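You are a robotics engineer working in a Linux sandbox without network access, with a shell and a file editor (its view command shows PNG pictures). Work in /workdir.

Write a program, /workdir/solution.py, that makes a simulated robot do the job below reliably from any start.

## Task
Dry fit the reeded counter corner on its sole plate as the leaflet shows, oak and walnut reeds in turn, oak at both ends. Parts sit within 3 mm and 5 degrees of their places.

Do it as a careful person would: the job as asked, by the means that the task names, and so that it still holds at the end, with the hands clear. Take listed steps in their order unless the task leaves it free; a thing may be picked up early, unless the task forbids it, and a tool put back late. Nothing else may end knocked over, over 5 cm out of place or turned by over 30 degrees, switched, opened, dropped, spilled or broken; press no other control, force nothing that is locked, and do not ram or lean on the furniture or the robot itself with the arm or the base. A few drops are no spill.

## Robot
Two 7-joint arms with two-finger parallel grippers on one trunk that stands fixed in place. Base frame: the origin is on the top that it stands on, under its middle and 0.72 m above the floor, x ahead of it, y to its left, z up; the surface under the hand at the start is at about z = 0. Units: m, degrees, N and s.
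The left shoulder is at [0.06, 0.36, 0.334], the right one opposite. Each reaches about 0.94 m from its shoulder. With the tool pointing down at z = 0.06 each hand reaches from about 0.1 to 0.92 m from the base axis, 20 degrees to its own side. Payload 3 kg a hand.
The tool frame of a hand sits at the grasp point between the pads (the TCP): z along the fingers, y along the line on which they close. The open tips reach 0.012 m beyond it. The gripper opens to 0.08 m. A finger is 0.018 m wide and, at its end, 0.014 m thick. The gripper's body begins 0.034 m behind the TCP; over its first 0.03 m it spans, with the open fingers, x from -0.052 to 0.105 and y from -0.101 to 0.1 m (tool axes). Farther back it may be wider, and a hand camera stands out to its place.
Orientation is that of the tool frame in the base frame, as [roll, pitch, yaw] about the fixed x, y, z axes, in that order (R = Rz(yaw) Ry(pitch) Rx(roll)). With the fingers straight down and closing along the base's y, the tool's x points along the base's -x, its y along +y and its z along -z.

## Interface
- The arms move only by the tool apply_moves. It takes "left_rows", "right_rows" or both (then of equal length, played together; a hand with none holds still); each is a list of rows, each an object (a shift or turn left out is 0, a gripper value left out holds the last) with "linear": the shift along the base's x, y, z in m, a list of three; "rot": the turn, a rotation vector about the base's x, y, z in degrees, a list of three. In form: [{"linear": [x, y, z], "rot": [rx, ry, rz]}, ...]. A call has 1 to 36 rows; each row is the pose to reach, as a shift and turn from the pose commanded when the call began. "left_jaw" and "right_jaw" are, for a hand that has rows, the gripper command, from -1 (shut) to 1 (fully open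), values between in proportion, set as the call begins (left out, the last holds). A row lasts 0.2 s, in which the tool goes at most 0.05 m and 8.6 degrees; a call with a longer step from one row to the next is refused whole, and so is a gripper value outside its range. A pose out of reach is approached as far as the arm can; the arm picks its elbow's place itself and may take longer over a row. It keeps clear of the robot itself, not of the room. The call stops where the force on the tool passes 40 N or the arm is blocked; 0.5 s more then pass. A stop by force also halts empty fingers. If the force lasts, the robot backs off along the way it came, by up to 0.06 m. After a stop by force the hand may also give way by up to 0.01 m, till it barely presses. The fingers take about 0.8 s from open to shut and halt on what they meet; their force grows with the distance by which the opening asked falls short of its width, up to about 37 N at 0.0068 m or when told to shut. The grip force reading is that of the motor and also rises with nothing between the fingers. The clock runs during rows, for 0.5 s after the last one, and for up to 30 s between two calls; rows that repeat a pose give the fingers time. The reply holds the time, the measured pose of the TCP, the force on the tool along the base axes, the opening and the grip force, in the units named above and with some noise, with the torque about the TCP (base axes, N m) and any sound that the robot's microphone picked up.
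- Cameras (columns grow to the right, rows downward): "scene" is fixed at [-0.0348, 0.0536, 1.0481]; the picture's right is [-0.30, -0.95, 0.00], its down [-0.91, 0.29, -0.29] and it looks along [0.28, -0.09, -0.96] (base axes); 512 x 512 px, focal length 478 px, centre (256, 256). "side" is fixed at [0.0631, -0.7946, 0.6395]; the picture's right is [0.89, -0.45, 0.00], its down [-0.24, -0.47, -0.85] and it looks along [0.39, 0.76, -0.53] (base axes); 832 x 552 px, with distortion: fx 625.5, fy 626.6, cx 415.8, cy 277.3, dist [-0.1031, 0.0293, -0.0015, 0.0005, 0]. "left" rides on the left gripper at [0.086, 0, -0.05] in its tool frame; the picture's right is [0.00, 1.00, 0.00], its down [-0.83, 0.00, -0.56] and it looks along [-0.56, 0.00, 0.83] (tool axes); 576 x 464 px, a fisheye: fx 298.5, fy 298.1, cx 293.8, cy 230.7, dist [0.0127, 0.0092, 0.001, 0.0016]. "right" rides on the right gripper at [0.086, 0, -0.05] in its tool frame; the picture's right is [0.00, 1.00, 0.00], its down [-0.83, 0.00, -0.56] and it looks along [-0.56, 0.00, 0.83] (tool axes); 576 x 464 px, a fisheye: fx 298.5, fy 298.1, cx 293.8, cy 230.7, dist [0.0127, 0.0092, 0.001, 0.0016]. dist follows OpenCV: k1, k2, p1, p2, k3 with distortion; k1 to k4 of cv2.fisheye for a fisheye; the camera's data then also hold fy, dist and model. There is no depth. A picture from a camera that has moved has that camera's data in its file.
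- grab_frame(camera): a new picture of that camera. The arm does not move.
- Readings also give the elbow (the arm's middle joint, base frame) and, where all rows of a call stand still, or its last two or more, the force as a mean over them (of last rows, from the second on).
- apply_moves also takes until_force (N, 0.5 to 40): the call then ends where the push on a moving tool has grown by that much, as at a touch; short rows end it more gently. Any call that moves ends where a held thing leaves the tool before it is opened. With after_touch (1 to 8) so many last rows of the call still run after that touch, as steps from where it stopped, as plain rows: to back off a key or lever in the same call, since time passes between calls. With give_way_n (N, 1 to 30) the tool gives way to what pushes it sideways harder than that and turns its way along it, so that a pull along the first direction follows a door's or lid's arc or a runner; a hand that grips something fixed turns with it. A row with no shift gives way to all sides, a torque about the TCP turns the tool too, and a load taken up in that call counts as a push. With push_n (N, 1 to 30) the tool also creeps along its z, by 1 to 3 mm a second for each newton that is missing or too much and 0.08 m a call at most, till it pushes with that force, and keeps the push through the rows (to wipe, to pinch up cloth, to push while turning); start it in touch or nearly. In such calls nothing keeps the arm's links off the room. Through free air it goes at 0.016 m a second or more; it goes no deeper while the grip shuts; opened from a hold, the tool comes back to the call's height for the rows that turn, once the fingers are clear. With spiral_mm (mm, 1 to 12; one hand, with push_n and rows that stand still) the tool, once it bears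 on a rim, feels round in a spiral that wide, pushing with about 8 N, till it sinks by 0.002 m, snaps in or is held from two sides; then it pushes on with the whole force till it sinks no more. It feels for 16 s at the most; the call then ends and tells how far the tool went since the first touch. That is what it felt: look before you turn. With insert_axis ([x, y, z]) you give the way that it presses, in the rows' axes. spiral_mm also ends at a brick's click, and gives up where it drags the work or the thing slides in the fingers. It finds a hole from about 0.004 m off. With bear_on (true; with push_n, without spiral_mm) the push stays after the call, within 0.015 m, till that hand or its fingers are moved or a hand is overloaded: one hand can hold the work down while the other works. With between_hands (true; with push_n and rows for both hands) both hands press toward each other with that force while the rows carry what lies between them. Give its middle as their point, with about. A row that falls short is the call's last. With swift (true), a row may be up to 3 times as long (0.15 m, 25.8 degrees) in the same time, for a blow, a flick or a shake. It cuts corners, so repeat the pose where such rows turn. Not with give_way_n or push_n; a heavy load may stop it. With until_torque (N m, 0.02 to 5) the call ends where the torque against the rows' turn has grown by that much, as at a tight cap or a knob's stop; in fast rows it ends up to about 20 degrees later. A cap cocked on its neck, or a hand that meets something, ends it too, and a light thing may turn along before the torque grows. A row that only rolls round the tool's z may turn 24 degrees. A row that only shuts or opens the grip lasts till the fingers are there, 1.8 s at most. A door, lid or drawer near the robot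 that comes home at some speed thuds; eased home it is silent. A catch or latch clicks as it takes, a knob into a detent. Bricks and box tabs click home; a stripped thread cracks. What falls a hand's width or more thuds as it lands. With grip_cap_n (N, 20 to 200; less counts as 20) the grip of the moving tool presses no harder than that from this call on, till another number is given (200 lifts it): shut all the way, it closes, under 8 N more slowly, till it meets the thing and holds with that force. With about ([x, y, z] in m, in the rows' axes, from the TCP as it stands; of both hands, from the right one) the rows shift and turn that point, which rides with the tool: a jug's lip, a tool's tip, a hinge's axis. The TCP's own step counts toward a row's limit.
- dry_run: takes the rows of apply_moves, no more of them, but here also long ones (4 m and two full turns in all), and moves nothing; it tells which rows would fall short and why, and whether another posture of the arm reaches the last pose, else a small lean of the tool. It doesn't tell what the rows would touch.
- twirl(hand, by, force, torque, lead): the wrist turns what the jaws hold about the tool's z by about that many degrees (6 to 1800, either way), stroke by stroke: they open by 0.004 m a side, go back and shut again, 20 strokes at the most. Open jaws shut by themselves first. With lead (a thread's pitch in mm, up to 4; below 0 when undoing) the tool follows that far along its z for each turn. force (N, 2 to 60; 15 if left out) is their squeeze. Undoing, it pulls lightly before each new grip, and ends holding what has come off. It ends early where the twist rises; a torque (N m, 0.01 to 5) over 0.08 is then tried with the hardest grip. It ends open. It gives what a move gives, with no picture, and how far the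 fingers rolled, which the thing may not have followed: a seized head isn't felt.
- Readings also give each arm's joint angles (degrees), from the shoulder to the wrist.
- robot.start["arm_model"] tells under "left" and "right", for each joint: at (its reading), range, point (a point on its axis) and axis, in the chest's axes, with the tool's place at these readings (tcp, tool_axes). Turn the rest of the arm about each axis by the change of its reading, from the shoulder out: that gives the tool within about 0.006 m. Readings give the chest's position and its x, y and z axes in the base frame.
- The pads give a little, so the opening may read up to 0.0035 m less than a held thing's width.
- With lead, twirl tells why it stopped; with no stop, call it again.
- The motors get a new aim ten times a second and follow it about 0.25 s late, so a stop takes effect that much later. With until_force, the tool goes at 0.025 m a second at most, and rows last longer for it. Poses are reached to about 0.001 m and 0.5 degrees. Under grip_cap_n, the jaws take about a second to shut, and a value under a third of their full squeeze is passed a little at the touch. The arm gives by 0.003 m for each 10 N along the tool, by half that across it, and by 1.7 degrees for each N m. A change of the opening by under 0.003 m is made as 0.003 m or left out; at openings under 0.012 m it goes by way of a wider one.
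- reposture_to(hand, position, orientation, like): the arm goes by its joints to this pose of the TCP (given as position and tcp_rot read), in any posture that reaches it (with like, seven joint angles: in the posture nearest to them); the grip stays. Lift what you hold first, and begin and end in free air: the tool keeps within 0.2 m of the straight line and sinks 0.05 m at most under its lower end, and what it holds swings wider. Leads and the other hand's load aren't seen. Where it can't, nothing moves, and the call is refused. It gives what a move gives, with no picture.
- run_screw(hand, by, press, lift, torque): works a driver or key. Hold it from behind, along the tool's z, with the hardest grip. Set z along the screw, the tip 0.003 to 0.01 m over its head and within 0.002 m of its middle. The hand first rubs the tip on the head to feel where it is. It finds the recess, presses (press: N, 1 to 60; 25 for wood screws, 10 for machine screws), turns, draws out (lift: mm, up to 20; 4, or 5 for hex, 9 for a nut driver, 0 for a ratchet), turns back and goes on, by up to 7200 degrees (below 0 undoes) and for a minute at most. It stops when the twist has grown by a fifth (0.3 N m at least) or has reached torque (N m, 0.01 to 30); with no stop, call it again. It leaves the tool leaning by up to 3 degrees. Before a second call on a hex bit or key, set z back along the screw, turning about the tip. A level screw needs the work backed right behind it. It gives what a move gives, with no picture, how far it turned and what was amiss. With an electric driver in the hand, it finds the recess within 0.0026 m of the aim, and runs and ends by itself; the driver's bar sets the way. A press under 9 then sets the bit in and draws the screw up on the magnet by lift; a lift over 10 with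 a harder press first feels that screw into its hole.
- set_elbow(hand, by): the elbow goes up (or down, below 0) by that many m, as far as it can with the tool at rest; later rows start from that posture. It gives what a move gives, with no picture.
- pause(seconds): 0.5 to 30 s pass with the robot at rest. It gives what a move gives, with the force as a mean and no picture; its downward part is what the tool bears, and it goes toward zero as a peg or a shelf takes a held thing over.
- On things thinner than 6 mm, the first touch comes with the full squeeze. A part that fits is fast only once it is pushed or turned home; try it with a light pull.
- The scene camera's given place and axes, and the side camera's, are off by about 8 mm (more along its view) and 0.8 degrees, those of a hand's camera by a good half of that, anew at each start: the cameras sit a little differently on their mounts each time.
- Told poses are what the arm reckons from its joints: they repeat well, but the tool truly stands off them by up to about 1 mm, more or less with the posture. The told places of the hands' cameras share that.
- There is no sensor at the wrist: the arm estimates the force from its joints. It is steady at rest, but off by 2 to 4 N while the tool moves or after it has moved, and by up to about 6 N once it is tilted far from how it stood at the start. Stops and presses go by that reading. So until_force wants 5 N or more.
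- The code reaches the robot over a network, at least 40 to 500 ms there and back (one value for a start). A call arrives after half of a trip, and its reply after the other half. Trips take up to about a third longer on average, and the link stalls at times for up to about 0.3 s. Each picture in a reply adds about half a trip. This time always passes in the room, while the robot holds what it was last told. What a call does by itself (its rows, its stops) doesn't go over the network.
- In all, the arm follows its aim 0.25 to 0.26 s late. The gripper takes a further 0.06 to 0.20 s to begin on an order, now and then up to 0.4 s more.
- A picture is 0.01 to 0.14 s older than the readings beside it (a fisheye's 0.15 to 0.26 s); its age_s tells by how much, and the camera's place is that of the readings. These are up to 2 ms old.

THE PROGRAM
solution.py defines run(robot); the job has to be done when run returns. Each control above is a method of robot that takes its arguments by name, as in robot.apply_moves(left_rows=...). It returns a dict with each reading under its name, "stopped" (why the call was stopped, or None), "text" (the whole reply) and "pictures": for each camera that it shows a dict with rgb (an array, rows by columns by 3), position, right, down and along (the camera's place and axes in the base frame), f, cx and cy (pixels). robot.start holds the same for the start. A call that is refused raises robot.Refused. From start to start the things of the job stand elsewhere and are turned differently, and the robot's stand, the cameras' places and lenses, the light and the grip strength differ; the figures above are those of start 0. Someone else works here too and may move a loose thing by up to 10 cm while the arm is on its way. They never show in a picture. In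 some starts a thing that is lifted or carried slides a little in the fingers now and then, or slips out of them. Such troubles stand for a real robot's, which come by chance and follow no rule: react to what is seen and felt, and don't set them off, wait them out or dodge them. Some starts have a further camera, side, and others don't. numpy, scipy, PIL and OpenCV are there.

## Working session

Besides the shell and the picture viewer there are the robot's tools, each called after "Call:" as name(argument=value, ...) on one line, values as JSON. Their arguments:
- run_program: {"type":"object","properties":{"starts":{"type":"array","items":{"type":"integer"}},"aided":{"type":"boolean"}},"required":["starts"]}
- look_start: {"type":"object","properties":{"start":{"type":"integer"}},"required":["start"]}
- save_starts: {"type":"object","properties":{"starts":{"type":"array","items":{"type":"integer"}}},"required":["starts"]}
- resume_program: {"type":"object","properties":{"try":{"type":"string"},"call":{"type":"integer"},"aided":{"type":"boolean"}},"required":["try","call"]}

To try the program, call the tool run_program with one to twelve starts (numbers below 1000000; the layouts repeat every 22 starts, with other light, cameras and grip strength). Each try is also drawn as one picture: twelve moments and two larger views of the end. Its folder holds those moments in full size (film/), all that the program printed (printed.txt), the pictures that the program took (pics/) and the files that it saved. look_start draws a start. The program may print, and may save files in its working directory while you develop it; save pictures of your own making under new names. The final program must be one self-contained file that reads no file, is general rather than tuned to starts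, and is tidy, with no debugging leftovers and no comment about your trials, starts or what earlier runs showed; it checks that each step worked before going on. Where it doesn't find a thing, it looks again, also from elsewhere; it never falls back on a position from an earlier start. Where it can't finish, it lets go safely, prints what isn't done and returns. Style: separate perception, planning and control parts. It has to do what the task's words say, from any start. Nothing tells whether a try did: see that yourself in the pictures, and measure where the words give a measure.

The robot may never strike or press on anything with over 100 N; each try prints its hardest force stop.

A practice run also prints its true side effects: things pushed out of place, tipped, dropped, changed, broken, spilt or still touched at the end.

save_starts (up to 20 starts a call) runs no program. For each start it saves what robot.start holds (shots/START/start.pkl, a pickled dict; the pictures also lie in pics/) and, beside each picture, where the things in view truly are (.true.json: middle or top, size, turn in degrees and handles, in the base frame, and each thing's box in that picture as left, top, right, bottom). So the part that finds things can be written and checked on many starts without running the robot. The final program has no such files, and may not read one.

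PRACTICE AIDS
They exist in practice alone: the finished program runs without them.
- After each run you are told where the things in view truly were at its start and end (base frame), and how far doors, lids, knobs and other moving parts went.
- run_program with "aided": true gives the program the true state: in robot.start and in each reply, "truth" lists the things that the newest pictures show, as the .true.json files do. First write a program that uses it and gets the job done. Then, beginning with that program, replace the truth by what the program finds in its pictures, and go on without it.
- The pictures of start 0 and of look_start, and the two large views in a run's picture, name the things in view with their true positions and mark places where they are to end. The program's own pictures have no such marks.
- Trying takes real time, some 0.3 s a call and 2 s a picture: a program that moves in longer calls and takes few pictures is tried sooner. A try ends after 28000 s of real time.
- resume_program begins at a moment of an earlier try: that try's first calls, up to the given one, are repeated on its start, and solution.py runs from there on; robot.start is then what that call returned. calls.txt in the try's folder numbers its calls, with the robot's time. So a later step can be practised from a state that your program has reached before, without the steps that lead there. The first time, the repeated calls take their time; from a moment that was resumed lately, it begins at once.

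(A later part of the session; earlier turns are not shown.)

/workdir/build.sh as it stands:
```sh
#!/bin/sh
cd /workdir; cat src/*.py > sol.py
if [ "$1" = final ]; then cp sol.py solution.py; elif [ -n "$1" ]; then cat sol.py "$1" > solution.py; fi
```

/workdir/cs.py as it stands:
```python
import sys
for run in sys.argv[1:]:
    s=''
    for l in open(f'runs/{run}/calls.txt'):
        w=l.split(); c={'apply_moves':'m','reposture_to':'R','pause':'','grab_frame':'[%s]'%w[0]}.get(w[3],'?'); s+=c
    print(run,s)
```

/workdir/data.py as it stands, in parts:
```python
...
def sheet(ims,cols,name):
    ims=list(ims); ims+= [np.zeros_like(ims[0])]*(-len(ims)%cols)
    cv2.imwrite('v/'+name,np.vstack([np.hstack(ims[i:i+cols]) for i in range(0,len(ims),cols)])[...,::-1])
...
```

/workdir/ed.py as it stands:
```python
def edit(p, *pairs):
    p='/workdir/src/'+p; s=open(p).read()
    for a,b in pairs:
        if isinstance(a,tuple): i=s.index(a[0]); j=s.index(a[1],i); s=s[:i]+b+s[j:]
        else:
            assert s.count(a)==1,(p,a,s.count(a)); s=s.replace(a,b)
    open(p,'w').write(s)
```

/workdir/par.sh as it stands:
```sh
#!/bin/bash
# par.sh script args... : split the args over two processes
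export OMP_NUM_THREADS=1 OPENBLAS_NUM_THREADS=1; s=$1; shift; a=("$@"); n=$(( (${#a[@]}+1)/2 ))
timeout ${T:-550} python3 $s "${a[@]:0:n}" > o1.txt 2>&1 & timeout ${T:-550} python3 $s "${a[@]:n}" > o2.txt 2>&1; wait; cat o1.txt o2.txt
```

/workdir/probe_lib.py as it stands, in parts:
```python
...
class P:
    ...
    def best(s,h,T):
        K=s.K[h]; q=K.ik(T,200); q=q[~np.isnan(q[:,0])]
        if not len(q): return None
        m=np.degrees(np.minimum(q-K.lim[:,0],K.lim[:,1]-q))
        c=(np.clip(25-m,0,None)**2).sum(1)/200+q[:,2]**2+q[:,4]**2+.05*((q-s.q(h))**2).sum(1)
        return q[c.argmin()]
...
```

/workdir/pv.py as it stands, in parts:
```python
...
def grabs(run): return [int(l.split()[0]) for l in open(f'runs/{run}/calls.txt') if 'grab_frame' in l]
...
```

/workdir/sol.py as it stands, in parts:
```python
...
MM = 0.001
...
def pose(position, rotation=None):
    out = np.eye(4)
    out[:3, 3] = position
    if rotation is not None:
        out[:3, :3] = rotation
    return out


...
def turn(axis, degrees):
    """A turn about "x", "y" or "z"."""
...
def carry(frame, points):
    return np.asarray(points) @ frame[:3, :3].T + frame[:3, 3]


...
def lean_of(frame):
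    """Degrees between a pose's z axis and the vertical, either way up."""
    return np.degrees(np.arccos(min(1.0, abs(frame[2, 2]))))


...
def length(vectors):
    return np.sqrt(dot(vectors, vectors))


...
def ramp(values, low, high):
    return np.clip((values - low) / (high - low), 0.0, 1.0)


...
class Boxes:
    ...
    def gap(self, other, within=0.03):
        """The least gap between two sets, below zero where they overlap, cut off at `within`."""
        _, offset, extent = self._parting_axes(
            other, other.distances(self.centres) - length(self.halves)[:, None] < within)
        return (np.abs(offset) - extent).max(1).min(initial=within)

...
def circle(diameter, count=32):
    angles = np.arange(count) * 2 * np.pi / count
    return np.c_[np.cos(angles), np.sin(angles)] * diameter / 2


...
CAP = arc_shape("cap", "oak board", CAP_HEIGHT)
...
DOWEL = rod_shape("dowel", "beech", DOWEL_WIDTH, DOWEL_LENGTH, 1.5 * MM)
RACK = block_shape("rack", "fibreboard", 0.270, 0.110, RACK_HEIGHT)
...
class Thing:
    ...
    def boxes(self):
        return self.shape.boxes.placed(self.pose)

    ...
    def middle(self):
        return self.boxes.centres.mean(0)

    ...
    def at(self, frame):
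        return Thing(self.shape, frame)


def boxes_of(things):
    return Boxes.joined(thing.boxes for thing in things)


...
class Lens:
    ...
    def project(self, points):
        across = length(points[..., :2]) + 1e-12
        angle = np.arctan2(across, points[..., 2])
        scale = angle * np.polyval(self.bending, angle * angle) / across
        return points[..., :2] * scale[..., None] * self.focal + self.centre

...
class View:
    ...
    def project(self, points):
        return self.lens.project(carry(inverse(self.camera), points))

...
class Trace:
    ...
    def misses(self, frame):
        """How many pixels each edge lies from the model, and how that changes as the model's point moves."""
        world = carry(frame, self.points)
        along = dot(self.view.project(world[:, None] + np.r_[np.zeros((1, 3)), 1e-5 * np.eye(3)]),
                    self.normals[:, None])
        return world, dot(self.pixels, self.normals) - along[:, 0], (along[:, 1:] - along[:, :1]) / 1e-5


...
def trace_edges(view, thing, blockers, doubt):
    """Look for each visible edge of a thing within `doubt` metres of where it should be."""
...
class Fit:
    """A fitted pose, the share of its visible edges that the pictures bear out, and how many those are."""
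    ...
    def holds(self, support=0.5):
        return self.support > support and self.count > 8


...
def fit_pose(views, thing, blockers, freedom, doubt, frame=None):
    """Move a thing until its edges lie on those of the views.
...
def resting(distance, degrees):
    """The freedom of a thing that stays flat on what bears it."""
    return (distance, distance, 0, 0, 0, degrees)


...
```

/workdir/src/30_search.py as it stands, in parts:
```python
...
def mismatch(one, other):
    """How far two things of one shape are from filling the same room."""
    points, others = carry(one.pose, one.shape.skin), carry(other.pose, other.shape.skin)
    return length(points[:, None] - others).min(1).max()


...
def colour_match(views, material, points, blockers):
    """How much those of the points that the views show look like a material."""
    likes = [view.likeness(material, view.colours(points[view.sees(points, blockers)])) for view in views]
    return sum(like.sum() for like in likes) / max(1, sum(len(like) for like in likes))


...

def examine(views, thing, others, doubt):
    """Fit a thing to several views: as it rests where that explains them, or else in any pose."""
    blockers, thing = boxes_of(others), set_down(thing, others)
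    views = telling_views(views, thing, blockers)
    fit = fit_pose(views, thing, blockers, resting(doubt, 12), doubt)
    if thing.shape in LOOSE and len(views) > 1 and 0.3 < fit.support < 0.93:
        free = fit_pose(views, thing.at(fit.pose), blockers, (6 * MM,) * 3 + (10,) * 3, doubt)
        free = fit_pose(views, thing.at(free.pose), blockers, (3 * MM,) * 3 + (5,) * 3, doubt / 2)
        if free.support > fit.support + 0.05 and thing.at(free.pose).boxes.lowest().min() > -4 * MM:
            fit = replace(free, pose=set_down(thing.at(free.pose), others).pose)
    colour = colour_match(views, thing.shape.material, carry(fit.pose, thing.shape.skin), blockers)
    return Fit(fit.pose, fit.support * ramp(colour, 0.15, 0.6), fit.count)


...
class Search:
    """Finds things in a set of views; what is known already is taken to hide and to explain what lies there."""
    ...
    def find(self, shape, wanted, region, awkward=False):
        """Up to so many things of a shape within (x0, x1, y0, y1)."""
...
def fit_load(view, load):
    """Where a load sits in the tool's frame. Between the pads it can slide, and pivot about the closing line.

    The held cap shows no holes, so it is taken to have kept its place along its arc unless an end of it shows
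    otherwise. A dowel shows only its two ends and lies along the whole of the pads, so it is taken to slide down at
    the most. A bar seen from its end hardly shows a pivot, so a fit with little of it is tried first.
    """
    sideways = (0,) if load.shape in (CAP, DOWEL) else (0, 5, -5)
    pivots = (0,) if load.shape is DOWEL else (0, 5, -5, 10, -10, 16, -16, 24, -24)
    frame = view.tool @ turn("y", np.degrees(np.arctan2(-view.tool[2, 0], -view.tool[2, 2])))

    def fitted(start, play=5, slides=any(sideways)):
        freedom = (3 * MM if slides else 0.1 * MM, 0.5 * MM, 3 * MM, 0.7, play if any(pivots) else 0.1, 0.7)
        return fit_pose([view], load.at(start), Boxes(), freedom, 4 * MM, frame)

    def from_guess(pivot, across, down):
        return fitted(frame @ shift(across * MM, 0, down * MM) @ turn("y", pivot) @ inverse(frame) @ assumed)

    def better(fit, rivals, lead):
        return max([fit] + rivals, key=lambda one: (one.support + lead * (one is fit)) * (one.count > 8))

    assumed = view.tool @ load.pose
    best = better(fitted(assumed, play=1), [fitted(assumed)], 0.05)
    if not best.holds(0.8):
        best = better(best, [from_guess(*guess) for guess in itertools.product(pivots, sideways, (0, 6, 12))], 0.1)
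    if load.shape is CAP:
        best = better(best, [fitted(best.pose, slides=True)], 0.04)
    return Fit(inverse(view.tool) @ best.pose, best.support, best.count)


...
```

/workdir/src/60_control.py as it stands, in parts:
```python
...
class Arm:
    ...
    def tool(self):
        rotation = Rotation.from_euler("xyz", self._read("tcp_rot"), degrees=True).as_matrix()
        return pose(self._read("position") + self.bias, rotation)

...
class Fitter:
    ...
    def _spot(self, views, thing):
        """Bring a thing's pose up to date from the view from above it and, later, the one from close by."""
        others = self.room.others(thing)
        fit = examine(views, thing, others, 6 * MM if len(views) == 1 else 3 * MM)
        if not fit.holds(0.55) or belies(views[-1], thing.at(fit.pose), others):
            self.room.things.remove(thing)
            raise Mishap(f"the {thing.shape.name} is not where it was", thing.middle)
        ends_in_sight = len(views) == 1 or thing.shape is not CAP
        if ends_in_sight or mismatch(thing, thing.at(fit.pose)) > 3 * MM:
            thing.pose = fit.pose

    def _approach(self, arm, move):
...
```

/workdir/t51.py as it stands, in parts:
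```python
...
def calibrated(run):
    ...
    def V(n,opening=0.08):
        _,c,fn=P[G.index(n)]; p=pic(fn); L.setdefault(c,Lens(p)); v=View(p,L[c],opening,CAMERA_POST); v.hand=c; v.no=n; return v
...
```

```bash
cd /workdir && python3 - <<'EOF'
from ed import edit
edit('30_search.py',('''        best = better(best, [fitted(best.pose, slides=True)], 0.04)''','''        best = better(best, [fitted(best.pose @ turn("z", angle), slides=True) for angle in (0, 1, -1)], 0.06)'''))
edit('60_control.py',('''        ends_in_sight = len(views) == 1 or thing.shape is not CAP
        if ends_in_sight or mismatch(thing, thing.at(fit.pose)) > 3 * MM:
            thing.pose = fit.pose
''','''        if len(views) == 1 or thing.shape is not CAP:
            thing.pose = fit.pose
'''),('''        """Bring a thing's pose up to date from the view from above it and, later, the one from close by."""
''','''        """Bring a thing's pose up to date from the view from above it and, later, the one from close by.

        The close view hardly shows the cap's ends, so it only confirms that the cap is still there.
        """
'''))
EOF
./build.sh; cat > t69.py <<'EOF'
from t51 import *
run='034_start127'; V,plate=calibrated(run)
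G=grabs(run); far=[V(n,0.08) for n in G[:20]]
S=Search(far,[plate]); racks=S.find(RACK,2,(0.25,0.6,-0.7,0.3)); print([r.middle.round(4) for r in racks])
S=Search([V(n,0.052) for n in (111,114,117,120)],[plate]+racks); D=S.find(DOWEL,3,(0.25,0.5,-0.42,-0.22)); print([(d.middle.round(4),round(lean_of(d.pose))) for d in D])
others=[plate]+racks; d=min(D,key=lambda d:length(d.middle-V(105).tool[:3,3])); ims=[]
print('gap',d.boxes.gap(boxes_of(racks)))
for a,b in ((95,98),(102,105),(132,135),(162,165),(275,278),(305,308)):
    hi,near=V(a,0.05),V(b,0.05); f1=examine([hi],d,others,6*MM); t=d.at(f1.pose); f2=examine([hi,near],t,others,3*MM); t2=d.at(f2.pose)
    bl=fit_pose([near],t2,boxes_of(others),resting(2*MM,3),3*MM); raw=fit_pose([hi,near],t,boxes_of(others),resting(3*MM,12),3*MM)
    print(a,'hi %.2f/%d'%(f1.support,f1.count),(1000*(t.middle-d.middle)).round(1),'both %.2f/%d raw %.2f'%(f2.support,f2.count,raw.support),(1000*(t2.middle-d.middle)).round(1),'near %.2f/%d'%(bl.support,bl.count),'colour %.2f'%colour_match([hi,near],DOWEL.material,carry(t2.pose,DOWEL.skin),boxes_of(others)))
    if a in (102,305):
      for v in (hi,near):
        c=v.project(t2.middle[None])[0].astype(int); k=5; x0,y0=c-40
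        im=np.clip(v.image*min(2.5,110/np.median(v.image)),0,255).astype(np.uint8)[y0:y0+80,x0:x0+80]; im=cv2.resize(im,None,fx=k,fy=k,interpolation=cv2.INTER_CUBIC)
        tr=trace_edges(v,t2,boxes_of(others),1*MM); m=tr.misses(t2.pose)[1]
        for p,mm,sh in zip(v.project(carry(t2.pose,tr.points)),m,tr.sharp): cv2.circle(im,tuple(int(q) for q in (p-(x0,y0)+.5)*k),2,(0,255,0) if abs(mm)<1.2 and sh>.5 else (255,0,0),-1)
        ims.append(im)
sheet(ims,4,'a.png')
EOF
python3 t69.py
```

```text
[array([ 0.376, -0.445,  0.013]), array([0.4  , 0.008, 0.013])]
[(array([ 0.347, -0.3  ,  0.014]), 0)]
gap 0.003501881452888128
95 hi 0.92/23 [-0.1  1.5 -0. ] both 0.93/61 raw 0.87 [-0.1  3.1  0.8] near 0.92/34 colour 0.75
102 hi 0.92/24 [-0.   1.6 -0. ] both 0.92/24 raw 0.89 [-0.   1.6 -0. ] near 0.87/37 colour 0.46
132 hi 0.94/23 [-0.2  1.3 -0. ] both 0.69/62 raw 0.81 [-0.1  2.   0.8] near 0.89/37 colour 0.50
162 hi 0.93/24 [ 0.   1.5 -0. ] both 0.45/67 raw 0.78 [-0.2  2.5  0. ] near 0.77/42 colour 0.41
275 hi 0.93/23 [-0.1  1.6 -0. ] both 0.86/62 raw 0.90 [-0.4  2.3 -0. ] near 0.89/37 colour 0.58
305 hi 0.93/24 [-0.2  1.5 -0. ] both 0.71/63 raw 0.88 [-0.3  2.1  0. ] near 0.85/38 colour 0.51
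```

View /workdir/v/a.png

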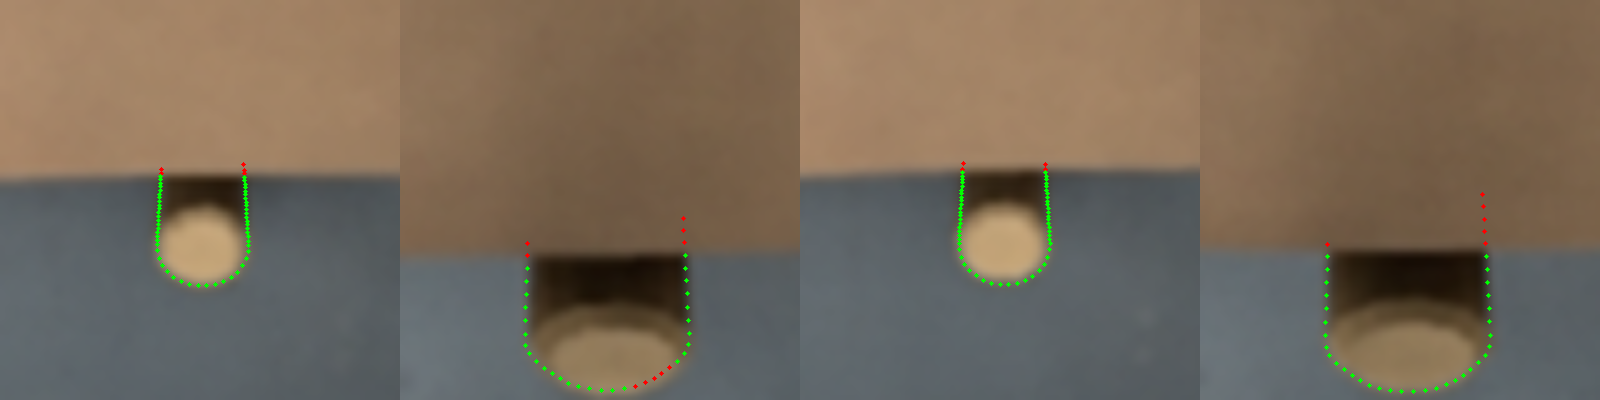

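```bash
cd /workdir && python3 - <<'EOF'
from ed import edit
edit('30_search.py',('''def examine(views, thing, others, doubt):
    """Fit a thing to several views: as it rests where that explains them, or else in any pose."""''','''def examine(views, thing, others, doubt, by_colour=True):
    """Fit a thing to several views: as it rests where that explains them, or else in any pose."""'''),
('''    colour = colour_match(views, thing.shape.material, carry(fit.pose, thing.shape.skin), blockers)
    return Fit(fit.pose, fit.support * ramp(colour, 0.15, 0.6), fit.count)
''','''    if by_colour:
        colour = colour_match(views, thing.shape.material, carry(fit.pose, thing.shape.skin), blockers)
        fit.support *= ramp(colour, 0.15, 0.6)
    return fit
'''))
edit('60_control.py',(('''        The close view hardly shows the cap's ends''','''        if not fit.holds(0.55) or belies'''),'''        From close by the hand shades the thing, so its colour tells little, and the cap's ends are hardly in sight.
        """
        others, from_above = self.room.others(thing), len(views) == 1
        fit = examine(views, thing, others, 6 * MM if from_above else 3 * MM, by_colour=from_above)
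'''),('''        if len(views) == 1 or thing.shape is not CAP:''','''        if from_above or thing.shape is not CAP:'''))
EOF
./build.sh; diff -r src_bak11 src; sed -i 's/f2=examine(\[hi,near\],t,others,3\*MM)/f2=examine([hi,near],t,others,3*MM,False)/' t69.py; python3 t69.py | cut -c1-70; T=400 ./par.sh t70.py $(cd runs; ls -d 033_* 034_*) | sed 's/| lock.*| new/| new/'
```

```text
diff -r src_bak11/30_search.py src/30_search.py
149c149
< def examine(views, thing, others, doubt):
---
> def examine(views, thing, others, doubt, by_colour=True):
159,160c159,162
<     colour = colour_match(views, thing.shape.material, carry(fit.pose, thing.shape.skin), blockers)
<     return Fit(fit.pose, fit.support * ramp(colour, 0.15, 0.6), fit.count)
---
>     if by_colour:
>         colour = colour_match(views, thing.shape.material, carry(fit.pose, thing.shape.skin), blockers)
>         fit.support *= ramp(colour, 0.15, 0.6)
>     return fit
307,309c309,311
<     The held cap shows neither holes nor ends, so it is taken to have kept its place along its arc. A dowel shows
<     only its two ends and lies along the whole of the pads, so it is taken to slide down at the most. A bar seen
<     from its end hardly shows a pivot, so a fit with little of it is tried first.
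---
>     The held cap shows no holes, so it is taken to have kept its place along its arc unless an end of it shows
>     otherwise. A dowel shows only its two ends and lies along the whole of the pads, so it is taken to slide down at
>     the most. A bar seen from its end hardly shows a pivot, so a fit with little of it is tried first.
315,318c317,322
<     def from_guess(pivot, across, down, play=5):
<         freedom = (3 * MM if any(sideways) else 0.1 * MM, 0.5 * MM, 3 * MM, 0.7, play if any(pivots) else 0.1, 0.7)
<         moved = frame @ shift(across * MM, 0, down * MM) @ turn("y", pivot) @ inverse(frame)
<         return fit_pose([view], load.at(moved @ view.tool @ load.pose), Boxes(), freedom, 4 * MM, frame)
---
>     def fitted(start, play=5, slides=any(sideways)):
>         freedom = (3 * MM if slides else 0.1 * MM, 0.5 * MM, 3 * MM, 0.7, play if any(pivots) else 0.1, 0.7)
>         return fit_pose([view], load.at(start), Boxes(), freedom, 4 * MM, frame)
> 
>     def from_guess(pivot, across, down):
>         return fitted(frame @ shift(across * MM, 0, down * MM) @ turn("y", pivot) @ inverse(frame) @ assumed)
323c327,328
<     best = better(from_guess(0, 0, 0, play=1), [from_guess(0, 0, 0)], 0.05)
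---
>     assumed = view.tool @ load.pose
>     best = better(fitted(assumed, play=1), [fitted(assumed)], 0.05)
325a331,332
>     if load.shape is CAP:
>         best = better(best, [fitted(best.pose @ turn("z", angle), slides=True) for angle in (0, 1, -1)], 0.06)
diff -r src_bak11/60_control.py src/60_control.py
297,299c297,302
<         """Bring a thing's pose up to date from the view from above it and, later, the one from close by."""
<         others = self.room.others(thing)
<         fit = examine(views, thing, others, 6 * MM if len(views) == 1 else 3 * MM)
---
>         """Bring a thing's pose up to date from the view from above it and, later, the one from close by.
> 
>         From close by the hand shades the thing, so its colour tells little, and the cap's ends are hardly in sight.
>         """
>         others, from_above = self.room.others(thing), len(views) == 1
>         fit = examine(views, thing, others, 6 * MM if from_above else 3 * MM, by_colour=from_above)
303,304c306
<         ends_in_sight = len(views) == 1 or thing.shape is not CAP
<         if ends_in_sight or mismatch(thing, thing.at(fit.pose)) > 3 * MM:
---
>         if from_above or thing.shape is not CAP:
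[array([ 0.376, -0.445,  0.013]), array([0.4  , 0.008, 0.013])]
[(array([ 0.347, -0.3  ,  0.014]), 0)]
gap 0.003501881452888128
95 hi 0.92/23 [-0.1  1.5 -0. ] both 0.93/61 raw 0.87 [-0.1  3.1  0.8] 
102 hi 0.92/24 [-0.   1.6 -0. ] both 0.93/24 raw 0.89 [-0.   1.6 -0. ]
132 hi 0.94/23 [-0.2  1.3 -0. ] both 0.90/62 raw 0.81 [-0.1  2.   0.8]
162 hi 0.93/24 [ 0.   1.5 -0. ] both 0.78/67 raw 0.78 [-0.2  2.5  0. ]
275 hi 0.93/23 [-0.1  1.6 -0. ] both 0.90/62 raw 0.90 [-0.4  2.3 -0. ]
305 hi 0.93/24 [-0.2  1.5 -0. ] both 0.88/63 raw 0.88 [-0.3  2.1  0. ]
start100 (0, 0, 0) moves 6 | new 0.90 0.00 0.0 17.0 0.0
start105 (5, 0, 0) moves 6 | new 0.85 0.00 0.6 16.5 0.7
start106 (-15, 0, 0) moves 6 | new 0.83 -0.05 -0.2 16.0 0.9
start107 (-5, 180, 30) moves 6 | new 0.97 -0.01 -0.2 20.5 0.0
start115 (-15, 0, 0) moves 6 | new 0.81 -0.25 -0.4 16.2 1.0
start88 (0, 0, 0) moves 6 | new 0.87 0.00 0.5 16.8 0.1
start89 (-5, 180, 0) moves 6 | new 0.87 -0.00 -0.3 16.0 0.6
start90 (0, 0, 0) moves 6 | new 0.85 0.00 0.6 16.6 0.2
start91 (0, 0, 0) moves 6 | new 0.86 0.00 0.3 16.0 0.7
start92 (10, 0, 0) moves 6 | new 0.89 0.00 0.0 15.6 0.7
start94 (-10, 180, 15) moves 6 | new 0.97 -0.00 0.0 18.4 0.2
start95 (0, 0, 0) moves 6 | new 0.87 -0.01 0.2 20.0 0.2
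start101 (-15, 180, 0) moves 34 | new 0.61 0.00 -1.2 15.8 0.2
start102 (-5, 180, 30) moves 6 | new 0.99 -0.66 -0.3 19.5 -0.0
start103 (0, 0, 0) moves 6 | new 0.92 0.00 -0.1 16.7 0.5
start104 (10, 0, 0) moves 10 | new 0.89 -0.00 -0.3 17.5 0.1
start108 (-20, 180, 30) moves 6 | new 0.93 -0.00 -0.0 18.6 1.4
start109 (0, 0, 0) moves 6 | new 0.86 -0.00 0.3 16.5 0.3
start121 (0, 0, 0) moves 6 | new 0.87 0.00 0.1 15.9 0.9
start127 (0, 0, 0) moves 6 | new 0.83 -0.00 -0.2 15.9 0.6
start137 (15, 0, 0) moves 6 | new 0.93 -0.69 -0.1 18.2 5.8
start96 (10, 0, 0) moves 6 | new 0.88 0.00 0.1 16.8 0.9
start97 (0, 0, 0) moves 6 | new 0.88 0.00 0.4 17.0 0.3
start98 (-5, 180, 30) moves 7 | new 0.98 -0.96 -0.3 24.7 -0.4
```

```bash
cd /workdir && ./build.sh final && awk 'length>120' solution.py; python3 -c "import solution" && cp solution.py solution_v4.py && wc -l solution.py; python3 cs.py 033_start92 | cut -c1-520
```

```text
2668 solution.py
033_start92 mmRR[6]R[9]R[12]RR[16]RRRR[22]R[25]RR[29]R[32]R[35]RR[39]RRR[44]R[47]R[50]R[53]RR[57]RRRR[63]R[66]R[69]RRRm[75]m[78]mmmmRRR[87]m[90]mmmm[96]RmmR[102]R[105]R[108]R[111]RR[115]m[118]mmmmRm[126]mmmmmm[134]R[137]m[140]mmmmRm[148]mmmmmm[156]R[159]m[162]mmmmRm[170]mmmmmm[178]R[181]m[184]mmmmRm[192]mmmmmm[200]RRm[205]m[208]mmmm[214]mRRmm[221]mmmmmmm[230]mmmmmm[238]R[241]m[244]mmmmRm[252]mmmmmmmmRRRm[266]m[269]mmmmRm[277]mmmmmmmmRm[289]m[292]mmmmRm[300]mmmmmmmmRm[312]m[315]mmmmRm[323]mmmmmmmmRm[335]m[338]mmmmRm
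```

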